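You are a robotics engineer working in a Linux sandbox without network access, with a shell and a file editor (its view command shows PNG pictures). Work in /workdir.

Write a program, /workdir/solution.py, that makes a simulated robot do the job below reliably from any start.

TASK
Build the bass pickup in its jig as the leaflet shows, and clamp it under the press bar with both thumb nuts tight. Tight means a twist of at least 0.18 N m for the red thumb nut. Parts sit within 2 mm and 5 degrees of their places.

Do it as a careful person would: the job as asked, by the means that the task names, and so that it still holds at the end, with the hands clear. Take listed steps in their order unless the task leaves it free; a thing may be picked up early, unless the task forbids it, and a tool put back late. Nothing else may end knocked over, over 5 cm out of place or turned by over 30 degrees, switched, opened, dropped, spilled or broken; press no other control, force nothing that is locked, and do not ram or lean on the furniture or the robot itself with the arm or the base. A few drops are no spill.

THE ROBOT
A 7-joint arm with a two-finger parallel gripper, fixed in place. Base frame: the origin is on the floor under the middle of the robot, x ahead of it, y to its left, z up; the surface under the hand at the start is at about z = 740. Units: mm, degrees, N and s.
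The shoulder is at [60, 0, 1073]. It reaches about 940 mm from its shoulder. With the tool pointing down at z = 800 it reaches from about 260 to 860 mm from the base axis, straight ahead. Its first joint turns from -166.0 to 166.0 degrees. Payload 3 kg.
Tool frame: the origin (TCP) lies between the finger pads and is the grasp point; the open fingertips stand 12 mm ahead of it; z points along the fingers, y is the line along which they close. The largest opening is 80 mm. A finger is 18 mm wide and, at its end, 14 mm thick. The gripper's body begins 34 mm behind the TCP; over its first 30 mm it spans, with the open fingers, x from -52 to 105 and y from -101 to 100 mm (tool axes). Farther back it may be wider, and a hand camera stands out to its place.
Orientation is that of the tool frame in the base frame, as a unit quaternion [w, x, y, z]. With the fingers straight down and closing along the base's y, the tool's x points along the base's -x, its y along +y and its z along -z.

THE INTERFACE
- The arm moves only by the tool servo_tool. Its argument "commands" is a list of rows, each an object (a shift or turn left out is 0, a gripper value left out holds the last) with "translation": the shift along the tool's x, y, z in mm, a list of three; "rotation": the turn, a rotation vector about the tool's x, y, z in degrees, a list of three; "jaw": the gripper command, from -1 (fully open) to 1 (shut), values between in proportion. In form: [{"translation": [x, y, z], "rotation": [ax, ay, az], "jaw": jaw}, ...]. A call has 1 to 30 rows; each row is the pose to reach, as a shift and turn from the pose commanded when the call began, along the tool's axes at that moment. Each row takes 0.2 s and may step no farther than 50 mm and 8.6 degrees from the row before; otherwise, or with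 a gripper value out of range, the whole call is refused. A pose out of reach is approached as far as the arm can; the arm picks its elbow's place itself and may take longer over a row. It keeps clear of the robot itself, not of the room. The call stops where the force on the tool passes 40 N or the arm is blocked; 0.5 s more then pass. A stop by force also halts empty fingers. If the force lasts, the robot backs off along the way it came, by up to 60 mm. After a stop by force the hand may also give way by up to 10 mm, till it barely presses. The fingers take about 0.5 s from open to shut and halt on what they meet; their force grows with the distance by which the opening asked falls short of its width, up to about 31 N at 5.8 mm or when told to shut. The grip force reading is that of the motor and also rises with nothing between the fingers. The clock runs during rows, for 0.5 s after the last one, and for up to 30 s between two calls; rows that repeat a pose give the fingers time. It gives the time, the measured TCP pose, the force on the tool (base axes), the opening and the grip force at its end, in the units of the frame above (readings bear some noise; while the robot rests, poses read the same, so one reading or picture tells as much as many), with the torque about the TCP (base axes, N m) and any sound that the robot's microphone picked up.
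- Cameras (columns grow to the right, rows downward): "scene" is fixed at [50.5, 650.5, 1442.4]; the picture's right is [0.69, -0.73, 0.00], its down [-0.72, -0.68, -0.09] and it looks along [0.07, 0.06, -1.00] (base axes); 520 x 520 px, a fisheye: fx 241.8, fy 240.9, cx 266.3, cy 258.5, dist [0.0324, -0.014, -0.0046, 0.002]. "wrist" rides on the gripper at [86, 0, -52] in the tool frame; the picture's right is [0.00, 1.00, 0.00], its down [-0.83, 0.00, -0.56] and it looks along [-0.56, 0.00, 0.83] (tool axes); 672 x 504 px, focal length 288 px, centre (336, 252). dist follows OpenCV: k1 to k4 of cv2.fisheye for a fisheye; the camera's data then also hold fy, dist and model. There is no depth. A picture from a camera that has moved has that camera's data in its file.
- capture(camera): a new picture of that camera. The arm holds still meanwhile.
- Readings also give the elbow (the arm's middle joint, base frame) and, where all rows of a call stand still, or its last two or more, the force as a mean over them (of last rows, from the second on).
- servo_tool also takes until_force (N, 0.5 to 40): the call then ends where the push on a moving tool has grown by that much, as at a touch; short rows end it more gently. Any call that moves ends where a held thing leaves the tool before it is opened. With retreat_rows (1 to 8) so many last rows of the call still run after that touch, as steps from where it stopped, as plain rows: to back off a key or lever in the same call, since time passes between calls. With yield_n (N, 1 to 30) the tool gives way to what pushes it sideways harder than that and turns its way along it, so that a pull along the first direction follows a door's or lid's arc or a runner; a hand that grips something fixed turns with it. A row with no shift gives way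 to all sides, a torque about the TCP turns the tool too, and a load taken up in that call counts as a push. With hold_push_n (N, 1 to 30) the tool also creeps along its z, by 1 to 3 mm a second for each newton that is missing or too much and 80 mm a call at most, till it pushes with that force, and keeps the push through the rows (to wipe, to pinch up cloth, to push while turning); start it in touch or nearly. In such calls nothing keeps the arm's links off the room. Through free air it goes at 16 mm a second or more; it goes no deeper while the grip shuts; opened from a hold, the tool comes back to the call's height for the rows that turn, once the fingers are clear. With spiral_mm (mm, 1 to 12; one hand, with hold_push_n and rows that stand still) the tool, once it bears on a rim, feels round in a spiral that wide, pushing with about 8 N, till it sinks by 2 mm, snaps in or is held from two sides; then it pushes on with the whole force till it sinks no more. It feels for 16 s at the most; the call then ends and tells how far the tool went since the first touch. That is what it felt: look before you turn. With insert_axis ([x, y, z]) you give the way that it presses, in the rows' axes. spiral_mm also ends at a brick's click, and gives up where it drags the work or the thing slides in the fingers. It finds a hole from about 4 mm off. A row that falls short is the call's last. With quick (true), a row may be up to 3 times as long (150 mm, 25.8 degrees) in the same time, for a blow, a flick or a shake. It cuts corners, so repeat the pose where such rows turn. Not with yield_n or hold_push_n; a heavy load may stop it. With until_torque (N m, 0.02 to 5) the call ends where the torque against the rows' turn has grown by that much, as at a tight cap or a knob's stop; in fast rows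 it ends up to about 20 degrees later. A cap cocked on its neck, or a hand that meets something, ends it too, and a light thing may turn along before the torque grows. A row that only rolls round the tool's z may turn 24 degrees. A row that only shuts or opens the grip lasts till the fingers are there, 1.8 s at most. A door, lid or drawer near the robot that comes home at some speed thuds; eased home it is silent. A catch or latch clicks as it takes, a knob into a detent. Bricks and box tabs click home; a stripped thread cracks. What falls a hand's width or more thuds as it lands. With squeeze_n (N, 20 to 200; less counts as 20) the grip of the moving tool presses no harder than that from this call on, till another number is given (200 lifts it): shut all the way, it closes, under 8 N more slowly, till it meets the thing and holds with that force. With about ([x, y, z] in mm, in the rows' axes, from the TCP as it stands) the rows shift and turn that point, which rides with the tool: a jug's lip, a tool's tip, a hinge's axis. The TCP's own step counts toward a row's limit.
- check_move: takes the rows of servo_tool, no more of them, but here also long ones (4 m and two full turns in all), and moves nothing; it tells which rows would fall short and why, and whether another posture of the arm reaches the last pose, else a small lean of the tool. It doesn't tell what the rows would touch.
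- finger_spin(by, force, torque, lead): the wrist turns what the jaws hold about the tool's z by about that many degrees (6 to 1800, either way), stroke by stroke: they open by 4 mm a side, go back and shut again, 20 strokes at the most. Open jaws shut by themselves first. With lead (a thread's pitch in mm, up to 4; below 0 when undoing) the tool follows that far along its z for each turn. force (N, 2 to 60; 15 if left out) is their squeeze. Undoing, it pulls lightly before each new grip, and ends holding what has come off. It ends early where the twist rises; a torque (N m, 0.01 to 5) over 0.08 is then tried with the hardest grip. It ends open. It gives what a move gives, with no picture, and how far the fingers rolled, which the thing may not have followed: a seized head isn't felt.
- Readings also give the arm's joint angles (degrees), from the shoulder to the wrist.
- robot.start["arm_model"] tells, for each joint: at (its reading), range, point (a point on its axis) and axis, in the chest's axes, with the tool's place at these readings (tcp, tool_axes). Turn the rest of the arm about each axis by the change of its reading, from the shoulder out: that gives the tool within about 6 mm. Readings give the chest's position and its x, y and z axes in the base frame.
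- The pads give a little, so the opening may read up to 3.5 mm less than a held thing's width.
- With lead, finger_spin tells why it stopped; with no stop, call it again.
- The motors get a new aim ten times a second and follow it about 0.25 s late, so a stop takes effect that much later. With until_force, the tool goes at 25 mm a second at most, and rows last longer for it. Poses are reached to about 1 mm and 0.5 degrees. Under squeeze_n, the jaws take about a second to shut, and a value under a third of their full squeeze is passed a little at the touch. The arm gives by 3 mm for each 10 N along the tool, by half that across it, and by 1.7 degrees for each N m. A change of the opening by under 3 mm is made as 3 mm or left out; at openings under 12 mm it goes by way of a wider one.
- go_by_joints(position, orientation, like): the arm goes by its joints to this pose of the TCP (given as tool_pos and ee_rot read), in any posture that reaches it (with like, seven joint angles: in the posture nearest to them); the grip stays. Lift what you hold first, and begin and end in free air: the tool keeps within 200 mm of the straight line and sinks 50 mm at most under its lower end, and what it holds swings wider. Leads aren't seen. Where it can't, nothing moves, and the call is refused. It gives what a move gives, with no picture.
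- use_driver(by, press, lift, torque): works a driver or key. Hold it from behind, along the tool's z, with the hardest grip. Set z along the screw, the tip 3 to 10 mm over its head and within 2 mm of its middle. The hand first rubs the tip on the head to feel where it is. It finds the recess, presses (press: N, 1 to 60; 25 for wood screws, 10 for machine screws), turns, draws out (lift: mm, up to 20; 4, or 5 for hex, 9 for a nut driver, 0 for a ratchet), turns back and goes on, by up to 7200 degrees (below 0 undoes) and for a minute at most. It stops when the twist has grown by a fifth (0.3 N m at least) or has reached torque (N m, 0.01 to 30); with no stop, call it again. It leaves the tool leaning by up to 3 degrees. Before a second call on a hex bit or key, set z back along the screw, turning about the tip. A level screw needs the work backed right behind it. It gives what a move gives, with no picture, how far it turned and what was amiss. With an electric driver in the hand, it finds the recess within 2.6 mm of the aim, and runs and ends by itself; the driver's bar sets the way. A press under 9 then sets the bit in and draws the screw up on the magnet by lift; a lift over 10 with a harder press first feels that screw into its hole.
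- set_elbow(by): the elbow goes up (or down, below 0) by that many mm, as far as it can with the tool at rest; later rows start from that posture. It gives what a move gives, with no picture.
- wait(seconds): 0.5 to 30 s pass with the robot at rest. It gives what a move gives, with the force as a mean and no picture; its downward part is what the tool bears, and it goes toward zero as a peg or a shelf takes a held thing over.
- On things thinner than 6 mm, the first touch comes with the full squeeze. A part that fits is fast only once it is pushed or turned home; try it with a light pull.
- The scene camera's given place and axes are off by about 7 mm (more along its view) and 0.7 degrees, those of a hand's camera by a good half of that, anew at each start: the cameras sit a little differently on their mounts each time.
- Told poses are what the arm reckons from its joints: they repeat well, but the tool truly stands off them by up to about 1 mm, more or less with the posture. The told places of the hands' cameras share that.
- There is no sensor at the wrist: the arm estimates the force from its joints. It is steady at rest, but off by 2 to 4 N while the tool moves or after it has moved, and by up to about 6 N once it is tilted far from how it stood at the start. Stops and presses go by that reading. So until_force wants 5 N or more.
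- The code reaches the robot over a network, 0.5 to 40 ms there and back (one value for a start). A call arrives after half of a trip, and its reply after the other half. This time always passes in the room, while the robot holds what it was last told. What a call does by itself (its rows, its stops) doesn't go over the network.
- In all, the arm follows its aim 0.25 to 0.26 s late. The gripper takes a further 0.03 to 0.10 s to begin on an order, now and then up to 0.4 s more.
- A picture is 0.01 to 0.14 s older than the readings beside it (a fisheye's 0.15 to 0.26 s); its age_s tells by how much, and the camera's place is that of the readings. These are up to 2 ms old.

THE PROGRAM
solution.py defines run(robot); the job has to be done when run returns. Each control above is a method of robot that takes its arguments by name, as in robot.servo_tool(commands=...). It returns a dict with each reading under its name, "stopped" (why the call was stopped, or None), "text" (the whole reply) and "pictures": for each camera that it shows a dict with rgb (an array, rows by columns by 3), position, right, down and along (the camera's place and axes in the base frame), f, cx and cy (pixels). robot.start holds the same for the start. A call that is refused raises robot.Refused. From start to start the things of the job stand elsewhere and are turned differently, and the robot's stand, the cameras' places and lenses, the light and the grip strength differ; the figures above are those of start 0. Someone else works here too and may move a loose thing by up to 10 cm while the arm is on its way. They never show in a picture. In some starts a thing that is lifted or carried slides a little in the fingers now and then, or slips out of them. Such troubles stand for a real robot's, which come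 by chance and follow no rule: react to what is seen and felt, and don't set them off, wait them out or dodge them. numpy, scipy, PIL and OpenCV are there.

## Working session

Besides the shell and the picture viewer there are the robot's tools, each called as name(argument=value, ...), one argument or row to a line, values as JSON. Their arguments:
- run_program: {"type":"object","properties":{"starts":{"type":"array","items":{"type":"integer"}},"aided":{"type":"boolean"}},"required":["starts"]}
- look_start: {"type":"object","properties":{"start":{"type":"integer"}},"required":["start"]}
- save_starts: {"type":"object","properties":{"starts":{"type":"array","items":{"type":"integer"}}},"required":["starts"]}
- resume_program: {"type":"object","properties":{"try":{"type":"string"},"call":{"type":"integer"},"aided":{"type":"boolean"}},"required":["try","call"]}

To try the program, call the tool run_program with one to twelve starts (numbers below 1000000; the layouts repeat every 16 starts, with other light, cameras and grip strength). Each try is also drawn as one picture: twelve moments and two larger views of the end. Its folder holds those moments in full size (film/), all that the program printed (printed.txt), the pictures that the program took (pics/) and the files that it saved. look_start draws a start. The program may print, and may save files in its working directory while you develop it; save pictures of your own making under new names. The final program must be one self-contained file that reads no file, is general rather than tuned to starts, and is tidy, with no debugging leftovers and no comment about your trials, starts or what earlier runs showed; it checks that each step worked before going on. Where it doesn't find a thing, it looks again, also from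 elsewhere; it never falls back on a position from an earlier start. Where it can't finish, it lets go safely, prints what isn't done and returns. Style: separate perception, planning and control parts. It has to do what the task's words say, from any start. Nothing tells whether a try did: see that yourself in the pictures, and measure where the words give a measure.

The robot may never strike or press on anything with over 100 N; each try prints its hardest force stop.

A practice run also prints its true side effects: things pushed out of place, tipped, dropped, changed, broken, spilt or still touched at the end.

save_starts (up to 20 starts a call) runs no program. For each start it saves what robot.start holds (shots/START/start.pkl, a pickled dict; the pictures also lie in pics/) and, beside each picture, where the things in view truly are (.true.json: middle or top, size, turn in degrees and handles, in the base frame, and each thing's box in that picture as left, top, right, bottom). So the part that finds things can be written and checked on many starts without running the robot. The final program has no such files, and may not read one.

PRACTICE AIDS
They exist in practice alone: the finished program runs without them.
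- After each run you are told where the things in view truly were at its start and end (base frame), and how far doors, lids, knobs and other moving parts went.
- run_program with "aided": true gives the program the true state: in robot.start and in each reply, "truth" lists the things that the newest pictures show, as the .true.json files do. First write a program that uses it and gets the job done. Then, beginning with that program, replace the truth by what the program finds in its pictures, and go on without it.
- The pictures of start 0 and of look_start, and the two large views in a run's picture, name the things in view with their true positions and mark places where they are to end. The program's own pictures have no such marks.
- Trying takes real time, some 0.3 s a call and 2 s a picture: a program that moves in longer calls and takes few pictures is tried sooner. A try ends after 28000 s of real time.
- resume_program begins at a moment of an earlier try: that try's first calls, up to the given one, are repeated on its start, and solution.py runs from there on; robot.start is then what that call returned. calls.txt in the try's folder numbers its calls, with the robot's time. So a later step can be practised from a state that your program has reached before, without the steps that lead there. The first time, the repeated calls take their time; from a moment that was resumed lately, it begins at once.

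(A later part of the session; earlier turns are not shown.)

```bash
cd /workdir; ls; wc -l src/*.py dev/*.py; cat src/00_head.py
```

```text
dev
pics
runs
shots
solution.py
src
start0
view
  245 src/00_head.py
  205 src/10_fit.py
  154 src/20_find.py
  118 src/30_reach.py
   51 src/50_arm.py
   44 dev/base.py
    5 dev/build.py
    9 dev/kin.py
    8 dev/m1.py
   31 dev/m2.py
   30 dev/m3.py
   45 dev/m4.py
   15 dev/m5.py
  110 dev/met.py
   23 dev/sheet.py
   10 dev/show.py
   22 dev/t1.py
   20 dev/t2.py
    9 dev/t3.py
   16 dev/t4.py
   16 dev/t5.py
   22 dev/t6.py
   19 dev/t7.py
    7 dev/truth.py
   28 dev/util.py
   68 dev/x1.py
   16 dev/x2.py
   15 dev/x3.py
   16 dev/x4.py
   22 dev/x5.py
   12 dev/x_survey.py
   29 dev/xlib.py
   68 dev/xpick.py
 1508 total
"""Builds a bass pickup in its jig and clamps it under the press bar.

Order of work (from the leaflet): baseplate, two coils, eight rod magnets, cover, press bar, two thumb nuts.
The file has five parts: geometry and shapes, perception, planning, control, and the job itself.
Lengths are in mm, angles in degrees; a pose is a 4 x 4 matrix in the base frame unless said otherwise.
"""
import itertools
import math
from dataclasses import dataclass, field

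import cv2
import numpy as np
from scipy import ndimage
from scipy.spatial import cKDTree
from scipy.spatial.transform import Rotation


# ======================================================================================================================
# Geometry and shapes
# ======================================================================================================================

def frame(position=(0, 0, 0), axes=None):
    pose = np.eye(4)
    pose[:3, 3] = position
    if axes is not None:
        pose[:3, :3] = axes
    return pose


def shift(x=0.0, y=0.0, z=0.0):
    return frame((x, y, z))


def turn(x=0.0, y=0.0, z=0.0):
    """The turn by this rotation vector."""
    return frame(axes=cv2.Rodrigues(np.radians([x, y, z]))[0])


def level(x, y, z, yaw=0.0):
    return shift(x, y, z) @ turn(z=yaw)


def inverse(pose):
    return frame(-pose[:3, :3].T @ pose[:3, 3], pose[:3, :3].T)


def apply(pose, points):
    return np.asarray(points, float) @ pose[:3, :3].T + pose[:3, 3]


def nudged(pose, step):
    """The pose shifted by step[:3] and turned by step[3:] along its own axes."""
    return pose @ shift(*step[:3]) @ turn(*step[3:])


def step_between(a, b):
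    """The step for which nudged(a, step) is b."""
    local = inverse(a) @ b
    return np.r_[local[:3, 3], np.degrees(Rotation.from_matrix(local[:3, :3]).as_rotvec())]


def distance(a, b):
    return float(np.linalg.norm(a[:3, 3] - b[:3, 3]))


def yaw_of(pose):
    return math.degrees(math.atan2(pose[1, 0], pose[0, 0]))


def tilt_of(pose):
    return math.degrees(math.acos(np.clip(pose[2, 2], -1, 1)))


def wrap(angle, period=360.0):
    return (angle + period / 2) % period - period / 2


def facing_like(pose, other):
    """The pose, or the same turned end for end, whichever is nearer to the other."""
    return pose if pose[:3, 0] @ other[:3, 0] >= 0 else pose @ turn(z=180)


def heading(angle):
    return np.array([math.cos(math.radians(angle)), math.sin(math.radians(angle)), 0.0])


def unit(vectors):
    return vectors / np.maximum(np.linalg.norm(vectors, axis=-1, keepdims=True), 1e-9)


def box(x, y, z):
    """A box as its two opposite corners, from three (from, to) pairs."""
    return np.sort(np.array([x, y, z], float), axis=1).T


def slab(half_x, half_y, z0, z1, x=0.0, y=0.0):
    return box((x - half_x, x + half_x), (y - half_y, y + half_y), (z0, z1))


def corners(a_box):
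    return np.array(list(itertools.product(*a_box.T)))


BRIGHTER, DARKER, BLUER, UNKNOWN = (0.58, 0.58, 0.58), (-0.58, -0.58, -0.58), (-1, 0, 0), (0, 0, 0)


@dataclass
class Wall:
    """Sample points of an upright wall. Its upper and lower borders show as edges in a picture."""
    xy: np.ndarray
    outward: np.ndarray
    z0: float
    z1: float
    contrast: tuple = UNKNOWN     # how the colour inside differs from that outside
    crease: bool = True           # whether the border between two visible faces shows
    capped: bool = False          # whether another wall stands for its upper border
    circle: tuple = None          # (x, y, radius) of a round wall


def straight(a, b, z0, z1, pitch=4.0, **options):
    """A flat wall from a to b whose outside lies on the right."""
    a, b = np.array(a, float), np.array(b, float)
    count = max(2, round(np.linalg.norm(b - a) / pitch))
    along = unit(b - a)
    xy = a + (b - a) * (np.arange(count)[:, None] + 0.5) / count
    return Wall(xy, np.tile([along[1], -along[0]], (count, 1)), z0, z1, **options)


def rectangle(half_x, half_y, trim, z0, z1, pitch=4.0, **options):
    x, y = half_x - trim, half_y - trim
    sides = [((-x, -half_y), (x, -half_y)), ((half_x, -y), (half_x, y)),
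             ((x, half_y), (-x, half_y)), ((-half_x, y), (-half_x, -y))]
    return [straight(a, b, z0, z1, min(pitch, math.dist(a, b) / 6), **options) for a, b in sides]


def cylinder(x, y, radius, z0, z1, count=24, **options):
    outward = np.array([heading(360 * k / count)[:2] for k in range(count)]).reshape(-1, 2)
    return Wall([x, y] + radius * outward, outward, z0, z1, circle=(x, y, radius), **options)


def hole(x, y, radius, z, count=12):
    rim = cylinder(x, y, radius, z, z, count)
    return Wall(rim.xy, -rim.outward, z, z, BRIGHTER)


@dataclass
class Shape:
    """What a kind of thing looks like and the room it takes. Its origin is the middle of its foot."""
    name: str
    walls: list
    boxes: list
    round: bool = False
    roughness: float = 0.0        # how far the true outline strays from the walls

    @property
    def half(self):
        return self.boxes[0][1, :2]

    @property
    def height(self):
        return self.boxes[0][1, 2]


TABLE_Z = 740.0
JIG_HEIGHT = 16.4
ROW_Y = 11.2                      # the two coils lie this far to each side of the middle
BORE_X = (-28.5, -9.5, 9.5, 28.5)
PIN_X = 38.5
PIN_TOP = 12.0
STUD_X = 68.0
SLEEVE_TOP = 22.1
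STUD_TOP = 45.2
SIDES = (1, -1)
PINS = [(a * PIN_X, b * ROW_Y) for a in SIDES for b in SIDES]
BORES = [(x, b * ROW_Y) for b in SIDES for x in BORE_X]


def fence_walls():
    """The blue fence round the nest: two U-shaped halves."""
    x, y, thick, gap, trim = 47.45, 25.95, 4.85, 16.5, 1.2
    ring = [(gap, y + thick), (gap, y), (x, y), (x, -y), (gap, -y), (gap, -y - thick),
            (x + thick, -y - thick), (x + thick, y + thick)]
    walls = []
    for side in SIDES:
        points = side * np.array(ring)
        for a, b in zip(points, np.roll(points, -1, axis=0)):
            inset = trim * unit(b - a)
            walls.append(straight(a + inset, b - inset, 0, 2.25, contrast=BLUER, crease=False))
    return walls


JIG = Shape('jig', fence_walls(),
            [slab(90, 43, -JIG_HEIGHT, 0), slab(106, 12, -JIG_HEIGHT, -8)]
            + [slab(7, 7, 0, SLEEVE_TOP, s * STUD_X) for s in SIDES]
            + [slab(3, 3, SLEEVE_TOP, STUD_TOP, s * STUD_X) for s in SIDES])
PLATE = Shape('baseplate',
              rectangle(46.95, 25.4, 1.5, 0.1, 2.7) + [cylinder(x, y, 1.5, 3.5, 10, 0) for x, y in PINS],
              [slab(47.1, 25.55, 0, 2.9)] + [slab(1.5, 1.5, 2.9, PIN_TOP, x, y) for x, y in PINS])
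COIL = Shape('coil',
             rectangle(43.4, 10.75, 6, 14, 14, 6) + [hole(x, 0, 4.95, 14, 18) for x in BORE_X]
             + [hole(s * PIN_X, 0, 1.8, 14, 8) for s in SIDES],
             [slab(43.4, 10.8, 0, 14)])
MAGNET = Shape('magnet',
               [cylinder(0, 0, 4.55, 18.6, 18.6, 32, contrast=BRIGHTER),
                cylinder(0, 0, 4.75, 0.5, 17.5, contrast=DARKER, crease=False, capped=True)],
               [slab(4.75, 4.75, 0, 19)], round=True, roughness=0.1)
COVER = Shape('cover',
              rectangle(46.15, 24.65, 5, 0, 16, 6) + [hole(x, y, 5.2, 16) for x, y in BORES],
              [slab(46.2, 24.7, 0, 16)])
BAR = Shape('press bar',
            rectangle(81.95, 18, 5, 0, 12, 6) + [hole(s * STUD_X, 0, 3.6, 12, 16) for s in SIDES],
            [slab(82, 18, 0, 12)])
NUT = Shape('thumb nut', [cylinder(0, 0, 12.4, 5.3, 14.6, 48), hole(0, 0, 3.2, 15, 24)],
            [slab(13, 13, 0, 15)], round=True, roughness=0.3)
HOLDER = Shape('magnet holder',
               rectangle(72, 38, 4, 0, 16.5, 6) + [hole(x, s * 20, 5.2, 16.5) for x in (-54, -18, 18, 54) for s in SIDES],
               [slab(72, 38, 0, 17)])
REST = Shape('plate rest', rectangle(34, 20, 1, 7, 7), [slab(34, 20, 0, 3.5)] + [slab(4, 20, 0, 11, s * 30) for s in SIDES])
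LEAFLET_SLOPE = turn(x=54)
LEAFLET_FOOT = Shape('leaflet', [straight((-210, 0), (210, 0), 1, 1, contrast=BRIGHTER)], [slab(210, 1, 0, 1)])
LEAFLET = Shape('leaflet',
                [straight(a, b, 0, 0, 8, contrast=BRIGHTER)
                 for a, b in itertools.pairwise([(-210, 200), (-210, 0), (210, 0), (210, 200)])],
                [box((-212, 212), (0, 330), (-8, 2))])


@dataclass(eq=False)
class Thing:
    shape: Shape
    pose: np.ndarray

    def solids(self):
        return [(self.pose, a_box) for a_box in self.shape.boxes]


def finger_boxes(opening):
    """The two fingers in the tool frame, in steps from their tips to the hand."""
    steps = [(9.0, 0, 14.3, -5, 12), (10, 6, 18, -13, -5), (10, 8, 23, -23, -13), (11, 8, 27, -46, -23)]
    return [box((-x, x), (side * (opening / 2 + y0), side * (opening / 2 + y1)), (z0, z1))
            for x, y0, y1, z0, z1 in steps for side in SIDES]


FINGERTIP = 12.0
HAND_BOXES = [box((-33, 33), (-102, 102), (-100, -34)), box((-52, 0), (-60, 60), (-100, -48)),
              box((30, 96), (-26, 26), (-100, -46)), box((30, 108), (-26, 26), (-100, -60))]
```

```bash
cd /workdir; cat src/10_fit.py src/20_find.py
```

```text
# ======================================================================================================================
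# Perception
# ======================================================================================================================

CAMERA_MOUNT = frame((86.0, 0.0, -52.5), np.array([[0, 1, 0], [-0.8272, 0, -0.5619], [-0.5619, 0, 0.8272]]).T)
MOUNT_SPREAD = np.array([4, 4, 7, 0.6, 0.6, 0.6])
PROFILE_STEP = 0.5                # pixels between the samples across an edge


class Camera:
    """The wrist camera's place on the tool. All views share it, so a better estimate serves older views too."""

    def __init__(self):
        self.mount = CAMERA_MOUNT.copy()


class View:
    """A wrist picture with the state of the hand that took it."""

    def __init__(self, picture, tool, opening, camera):
        self.image = np.asarray(picture['rgb'], np.float32)
        self.focal = picture['f']
        self.centre = np.array([picture['cx'], picture['cy']]) - 0.5
        self.tool, self.opening, self.camera = tool, opening, camera

    @property
    def eye(self):
        return self.tool @ self.camera.mount

    def project(self, points):
        local = apply(inverse(self.eye), points)
        return local[..., :2] / np.maximum(local[..., 2:], 1e-3) * self.focal + self.centre

    def on_plane(self, pixels, z):
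        """Where the rays through these pixels reach the height z."""
        pixels = np.asarray(pixels, float)
        rays = np.concatenate([(pixels - self.centre) / self.focal, np.ones_like(pixels[..., :1])], -1)
        rays = rays @ self.eye[:3, :3].T
        return self.eye[:3, 3] + rays * (z - self.eye[2, 3]) / np.minimum(rays[..., 2:], -1e-3)

    def sample(self, pixels, image=None, smooth=cv2.INTER_LINEAR):
        grid = np.asarray(pixels, np.float32)
        image = self.image if image is None else image
        if grid.ndim == 2:
            return self.sample(grid[None], image, smooth)[0]
        return cv2.remap(image, grid[..., 0], grid[..., 1], smooth, borderMode=cv2.BORDER_REPLICATE)

    def shows(self, points, solids=(), margin=0.6):
        """Which points lie inside the picture, hidden neither by the hand nor by the given solids."""
        pixels = self.project(points)
        seen = np.all((pixels > 4) & (pixels < np.array(self.image.shape[1::-1]) - 5), axis=-1)
        hand = [(self.tool, part) for part in finger_boxes(self.opening) + HAND_BOXES[:1]]
        for pose, (low, high) in hand + list(solids):
            to_box = inverse(pose)
            start = apply(to_box, self.eye[:3, 3])
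            rays = apply(to_box, points) - start + 1e-9
            a, b = (low - margin - start) / rays, (high + margin - start) / rays
            enter, leave = np.minimum(a, b).max(-1), np.maximum(a, b).min(-1)
            seen &= (enter > leave) | (enter > 1) | (leave < 0)
        return seen


def visible_edges(shape, eye, focal):
    """Edge points of a shape seen from eye (in the shape's frame): places, directions, outward sides, contrasts."""
    found = []

    def add(xy, z, along, outward, contrast):
        count = len(xy)
        found.append(np.c_[xy, np.broadcast_to(z, count), np.broadcast_to(along, (count, 3)),
                           np.broadcast_to(outward, (count, 2)), np.zeros(count), np.tile(contrast, (count, 1))])

    for wall in shape.walls:
        if len(wall.xy):
            along = np.c_[-wall.outward[:, 1], wall.outward[:, 0], np.zeros(len(wall.xy))]
            ahead = ((eye[:2] - wall.xy) * wall.outward).sum(1)
            facing = ahead > 0
            wide = ahead * (wall.z1 - wall.z0) * focal / (eye @ eye) > 2.5
            for z, face_seen in ((wall.z1, eye[2] > wall.z1), (wall.z0, eye[2] < wall.z0))[wall.capped:]:
                if wall.z0 == wall.z1:
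                    add(wall.xy, z, along, wall.outward, wall.contrast)
                    break
                outline = facing != face_seen
                add(wall.xy[outline], z, along[outline], wall.outward[outline], wall.contrast)
                if face_seen and wall.crease:
                    add(wall.xy[wide], z, along[wide], wall.outward[wide], UNKNOWN)
        if wall.circle:
            middle, radius = np.array(wall.circle[:2]), wall.circle[2]
            away = np.linalg.norm(eye[:2] - middle)
            count = min(10, int((wall.z1 - wall.z0) * away * focal / (eye @ eye) / 2))
            if away > radius and count:
                heights = wall.z0 + (wall.z1 - wall.z0) * (np.arange(count) + 0.5) / count
                bearing = math.degrees(math.atan2(*(eye[:2] - middle)[::-1]))
                for side in SIDES:
                    outward = heading(bearing + side * math.degrees(math.acos(radius / away)))[:2]
                    add(np.tile(middle + radius * outward, (count, 1)), heights, (0, 0, 1), outward, wall.contrast)
    return np.hsplit(np.vstack(found), 4)


class Edges:
    """The edge points of a thing in one view, and how strong an edge the picture has near each of them."""

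    def __init__(self, view, shape, pose, solids):
        self.view = view
        points, along, outward, contrast = visible_edges(shape, apply(inverse(pose), view.eye[:3, 3]), view.focal)
        seen = view.shows(apply(pose, points), solids)
        self.share = seen.mean()
        self.points, self.contrast = points[seen], contrast[seen]
        self.pixels = self.at(pose)
        self.along = unit(self.at(pose, 0.1 * along[seen]) - self.pixels)
        across = self.along[:, ::-1] * [1, -1]
        facing_out = ((self.at(pose, 0.1 * outward[seen]) - self.pixels) * across).sum(1) > 0
        self.across = np.where(facing_out[:, None], across, -across)
        self.slope = np.stack([self.offsets(nudged(pose, 0.01 * axis)) / 0.01 for axis in np.eye(6)], 1)
        self.scale = view.focal / distance(view.eye, pose)

    def at(self, pose, beside=0.0):
        return self.view.project(apply(pose, self.points + beside))

    def offsets(self, pose):
        """How far each point moves across its edge, in pixels, when the thing is at that pose."""
        return ((self.at(pose) - self.pixels) * self.across).sum(1)

    def strengths(self, reach):
        """The edge strength for each point at offsets from -reach to reach samples."""
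        steps = np.arange(-reach - 4, reach + 5) * PROFILE_STEP
        line = self.pixels[:, None] + steps[:, None] * self.across[:, None]
        profile = sum(self.view.sample(line + side * self.along[:, None], smooth=cv2.INTER_CUBIC) for side in (-1, 0, 1))
        fall = -ndimage.gaussian_filter1d(profile / 3, 1.3, axis=1, order=1)[:, 4:-4] / PROFILE_STEP
        signed = np.maximum((fall * self.contrast[:, None]).sum(2), 0)
        return np.where(self.contrast.any(1)[:, None], signed, np.linalg.norm(fall, axis=2) / math.sqrt(3))


def saturated(strength):
    """Edge strength mapped to 0..1, so that a faint clear edge counts nearly as much as a glaring one."""
    return strength ** 2 / (strength ** 2 + 4.0 ** 2)


def nearest_peaks(strength, expected, width):
    """For each profile, the offset (pixels) and strength of its most likely edge near the expected offset."""
    offsets = (np.arange(strength.shape[1]) - strength.shape[1] // 2) * PROFILE_STEP
    left, middle, right = strength[:, :-2], strength[:, 1:-1], strength[:, 2:]
    peaks = np.where((middle >= left) & (middle > right), middle, 0)
    best = np.argmax(np.sqrt(peaks) * np.exp(-0.5 * ((offsets[1:-1] - expected[:, None]) / width) ** 2), axis=1)
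    rows = np.arange(len(best))
    a, b, c = left[rows, best], middle[rows, best], right[rows, best]
    fraction = np.clip(0.5 * (a - c) / np.minimum(a - 2 * b + c, -1e-6), -0.5, 0.5)
    return offsets[best + 1] + fraction * PROFILE_STEP, peaks[rows, best]


def search_step(edges, spread):
    """The step, within about three spreads, that lays the most points on edges: an annealed random search."""
    slope = np.vstack([e.slope for e in edges]) * spread / PROFILE_STEP
    typical = np.linalg.norm(slope, axis=1)
    reach = int(min(3 * typical.max(), 160)) + 6
    strength = saturated(np.vstack([e.strengths(reach) for e in edges]))
    strength -= 0.5 * ndimage.uniform_filter1d(strength, 15, axis=1)
    rows = np.arange(len(slope))
    random = np.random.default_rng(0)
    best = np.zeros((1, 6))
    for size in (1.2, 0.4, 0.15, 0.06):
        tries = np.vstack([best, best[random.integers(len(best), size=1500)] + size * random.normal(size=(1500, 6))])
        blurred = ndimage.gaussian_filter1d(strength, 0.5 + 0.12 * size * np.median(typical), axis=1)
        columns = np.clip(np.rint(tries @ slope.T).astype(int) + reach, 0, 2 * reach)
        score = blurred[rows, columns].mean(1) - 0.002 * (tries ** 2).sum(1)
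        best = tries[np.argsort(-score)[:30]]
    return best[0] * spread


@dataclass
class Fit:
    pose: np.ndarray
    quality: float = 0.0          # the share of the visible edge points that lie on an edge of the picture
    share: float = 0.0            # the share of the edge points that are visible
    matches: list = field(default_factory=list)


def fit_pose(shape, guess, views, spread, solids=(), search=True):
    """Fits a shape to the edges in the views. spread tells how far the guess may be off along its six axes."""
    spread = np.maximum(np.array(spread, float), 1e-3)
    pose, fit = guess, Fit(guess)
    for width in ((None,) if search else ()) + (1.6, 1.1):
        edges = [e for e in (Edges(view, shape, pose, solids) for view in views) if len(e.points) >= 8]
        if not edges:
            return Fit(guess)
        if width is None:
            pose = nudged(pose, search_step(edges, spread))
            continue
        slope = np.vstack([e.slope for e in edges])
        strength = np.vstack([e.strengths(9) for e in edges])
        rough = np.concatenate([np.full(len(e.points), shape.roughness * e.scale) for e in edges])
        drift, step = step_between(guess, pose), np.zeros(6)
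        for _ in range(4):
            offset, peak = nearest_peaks(strength, slope @ step, width + rough[:, None])
            tolerance = 0.4 * width + rough
            weight = saturated(peak) / (1 + ((offset - slope @ step) / tolerance) ** 2) ** 2 / (0.8 + rough) ** 2
            step = np.linalg.solve(slope.T * weight @ slope + np.diag(spread ** -2),
                                   slope.T @ (weight * offset) - drift / spread ** 2)
        pose = nudged(pose, step)
        agree = saturated(peak) * (np.abs(offset - slope @ step) < 0.7 + 1.5 * rough)
        cuts = np.cumsum([len(e.points) for e in edges])[:-1]
        fit = Fit(pose, float(agree.mean()), max(e.share for e in edges),
                  list(zip(edges, np.split(offset, cuts), np.split(weight, cuts))))
    return fit


MAP_PITCH = 2                     # mm between the cells of an edge map
CLEAR_ROWS = 325                  # the fingers hide nothing above this row of a picture
SIGHT = 480.0                     # farther from the camera, small things are too coarse to tell


def edge_map(views, area, z, contrast):
    """The edges at height z within area (two corners), from all views together.

    Each cell holds the direction of the change toward contrast, and the doubled direction of any change. Edges at
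    other heights fall on different cells in different views, and so fade.
    """
    low, high = np.floor(area[0]), np.floor(area[1])
    size = (high - low).astype(int) // MAP_PITCH * MAP_PITCH
    total = np.zeros((size[1], size[0], 5), np.float32)
    for view in views:
        first = np.clip(view.eye[:2, 3] - SIGHT - low, 0, size).astype(int)
        last = np.clip(view.eye[:2, 3] + SIGHT - low, 0, size).astype(int)
        if np.any(last - first < 8):
            continue
        x, y = np.meshgrid(*(np.arange(a, b, dtype=np.float32) for a, b in zip(first, last)))
        to_eye = (inverse(view.eye) @ shift(*low, z)).astype(np.float32)
        right, down, depth = (row[0] * x + row[1] * y + row[3] for row in to_eye[:3])
        away = np.sqrt(right ** 2 + down ** 2 + depth ** 2)
        u, v = (a / np.maximum(depth, 1) * view.focal + float(c) for a, c in zip((right, down), view.centre))
        weight = (u > 3) & (u < view.image.shape[1] - 4) & (v > 3) & (v < CLEAR_ROWS) & (away < SIGHT)
        weight = weight * np.minimum(250 / away, 1.3) ** 4
        top = np.log(cv2.GaussianBlur(view.sample(np.dstack([u, v])), (0, 0), 0.8) + 25)
        gx, gy = cv2.Sobel(top, -1, 1, 0, scale=1 / 8), cv2.Sobel(top, -1, 0, 1, scale=1 / 8)
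        sx, sy = gx @ np.float32(contrast), gy @ np.float32(contrast)
        xx, yy, xy = (gx * gx) @ np.ones(3, np.float32), (gy * gy) @ np.ones(3, np.float32), (gx * gy) @ np.ones(3, np.float32)
        signed, doubled = weight / np.sqrt(sx * sx + sy * sy + 0.06 ** 2), weight / (xx + yy + 0.05 ** 2)
        total[first[1]:last[1], first[0]:last[0]] += np.dstack([sx * signed, sy * signed, (xx - yy) * doubled, 2 * xy * doubled, weight])
    return cv2.resize(total[..., :4] / (total[..., 4:] + 0.03), tuple(size // MAP_PITCH), interpolation=cv2.INTER_AREA), low


def top_pattern(walls, yaw, half):
    """What the upper borders of the walls look like in an edge map."""
    pattern = np.zeros((2 * half + 1, 2 * half + 1, 4), np.float32)
    axes = turn(z=yaw)[:2, :2]
    for wall in walls:
        spots, (nx, ny) = wall.xy @ axes.T / MAP_PITCH + half, axes @ wall.outward.T
        zero = np.zeros_like(nx)
        values = np.c_[-nx, -ny, zero, zero] if any(wall.contrast) else np.c_[zero, zero, nx * nx - ny * ny, 2 * nx * ny]
        for corner in itertools.product((0, 1), repeat=2):
            cells = np.floor(spots).astype(int) + corner
            np.add.at(pattern, (cells[:, 1], cells[:, 0]), values * np.prod(1 - np.abs(spots - cells), axis=1)[:, None])
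    return pattern / sum(len(wall.xy) for wall in walls)


def likely_poses(shape, views, area, foot_z, count, contrast=BRIGHTER, yaws=(0, 180)):
    """The level poses in the area at which the shape's top matches the views best."""
    walls = [wall for wall in shape.walls if len(wall.xy) and not wall.capped]
    radius = max(np.linalg.norm(wall.xy, axis=1).max() for wall in walls)
    half = int(radius / MAP_PITCH) + 2
    edges, low = edge_map(views, area + np.array([[-1], [1]]) * half * MAP_PITCH, foot_z + walls[0].z1, contrast)
    best, best_yaw = -1.0, 0.0
    for yaw in np.arange(*yaws, 360 if shape.round else math.degrees(4 / radius)):
        score = cv2.matchTemplate(edges, top_pattern(walls, yaw, half), cv2.TM_CCORR)
        best, best_yaw = np.maximum(best, score), np.where(score > best, yaw, best_yaw)
    rows, columns = np.nonzero((best == ndimage.maximum_filter(best, 7)) & (best > 0.08))
    order = np.argsort(-best[rows, columns])[:count]
    return [(float(best[r, c]), level(*(low + (np.array([c, r]) + half + 0.25) * MAP_PITCH), foot_z, best_yaw[r, c]))
            for r, c in zip(rows[order], columns[order])]


def best_views(views, pose, count, solids=()):
    """The nearest views that show this place."""
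    spot = apply(pose, [(0, 0, 12)])
    showing = [view for view in views if distance(view.eye, pose) < SIGHT and view.shows(spot, solids)[0]]
    return sorted(showing, key=lambda view: distance(view.eye, pose))[:count]


def square(point, half):
    return np.array([point[:2] - half, point[:2] + half])


def fit_jig(view, near=None):
    """The jig as one view shows it, told by its blue fence, or None."""
    area = square(view.on_plane((view.centre[0], CLEAR_ROWS / 2), TABLE_Z), 280) if near is None else square(near[:3, 3], 30)
    for score, pose in likely_poses(JIG, [view], area, TABLE_Z + JIG_HEIGHT, 1, contrast=(-0.7, 0, 0.7)):
        fit = fit_pose(JIG, pose, [view], (2, 2, 6, 0.5, 0.5, 2), Thing(JIG, pose).solids()[2:])
        if score > 0.25 and fit.quality > 0.75 and fit.share > 0.6:
            return fit
    return None


def calibrate(camera, views, jig):
    """Finds the camera's true place on the tool from views of the jig from several sides. Gives the jig's pose."""
    fits = [fit_jig(view, jig) for view in views]
    jig = level(*jig[:2, 3], TABLE_Z + JIG_HEIGHT, yaw_of(jig))
    for _ in range(2):
        fits = [fit for fit in fits if fit and fit.quality > 0.75]
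        if len(fits) < 4:
            return None
        start, mount = jig, camera.mount

        def misfit(steps):
            camera.mount = nudged(mount, steps[6:])
            pose = nudged(start, steps[:6])
            seen = []
            for fit in fits:
                edges, offset, weight = fit.matches[0]
                found = edges.pixels + offset[:, None] * edges.across
                moved = edges.at(facing_like(pose, fit.pose))
                seen.append(0.15 * np.sqrt(weight) * ((moved - found) * edges.across).sum(1))
            expected = np.r_[pose[2, :2] / 0.001, (pose[2, 3] - TABLE_Z - JIG_HEIGHT) / 0.8,
                             step_between(CAMERA_MOUNT, camera.mount) / MOUNT_SPREAD]
            return np.concatenate(seen + [expected])

        steps = np.zeros(12)
        for _ in range(4):
            now = misfit(steps)
            slope = np.stack([(misfit(steps + 0.01 * axis) - now) / 0.01 for axis in np.eye(12)], 1)
            steps -= np.linalg.lstsq(slope, now, rcond=None)[0]
        misfit(steps)
        jig = nudged(start, steps[:6])
        fits = [fit_pose(JIG, jig, [view], (1, 1, 1, 0.3, 0.3, 0.4), Thing(JIG, jig).solids()[2:]) for view in views]
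    return level(*jig[:3, 3], yaw_of(jig))


def find_leaflet(views, jig, table_z):
    """The leaflet that leans back behind the jig, told by its long white lower edge, or None."""
    facing = facing_like(jig, turn(z=bearing_of(jig) - 90))
    yaws = yaw_of(facing) + np.array([-25, 25])
    for score, foot in likely_poses(LEAFLET_FOOT, views, square(apply(facing, (0, 170, 0)), 190), table_z + 4, 1, yaws=yaws):
        if score > 0.2:
            pose, near = foot @ LEAFLET_SLOPE, best_views(views, foot, 6)
            pose = fit_pose(LEAFLET, pose, near, (1, 2, 2, 0.5, 0.3, 0.6)).pose
            along = np.arange(-420.0, 421.0, 4.0)
            margin = apply(pose, [(x, 6, 0) for x in along])
            white = sum(view.shows(margin) * np.sign(view.sample(view.project(margin)).min(1) - 135) for view in views)
            middle = along[np.argmax(ndimage.uniform_filter1d(np.tanh(white / 2), 105, mode='constant'))]
            return Thing(LEAFLET, fit_pose(LEAFLET, pose @ shift(middle), near, (4, 1, 1, 0.5, 0.3, 0.4)).pose)
    return None


def colours(shape, pose, view, solids=()):
    """Colours on a thing's top and on the table round it, or None where too little of them shows."""
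    (half_x, half_y), rim = shape.half, shape.walls[0]
    grid = np.array(list(itertools.product(np.linspace(-0.8, 0.8, 15), np.linspace(-0.7, 0.7, 7)))) * [half_x, half_y]
    if shape.round:
        grid = grid[np.linalg.norm(grid, axis=1) < 0.75 * half_x]
    for wall in shape.walls[1:]:
        if wall.z0 == wall.z1 and any(wall.contrast):
            grid = grid[np.ptp(wall.xy[:, 0]) / 2 + 1.5 < np.linalg.norm(grid - wall.xy.mean(0), axis=1)]
    top = apply(pose, np.c_[grid, np.full(len(grid), rim.z1)])
    ring = np.array([heading(angle) for angle in range(0, 360, 8)])
    ring = apply(pose, ring / np.abs(ring).max(1, keepdims=True) * [half_x + 9, half_y + 9, 0])
    top, ring = top[view.shows(top, solids)], ring[view.shows(ring, list(solids) + Thing(shape, pose).solids(), 1.5)]
    if len(top) < 0.4 * len(grid) or len(ring) < 10:
        return None
    return view.sample(view.project(top)), view.sample(view.project(ring))
```

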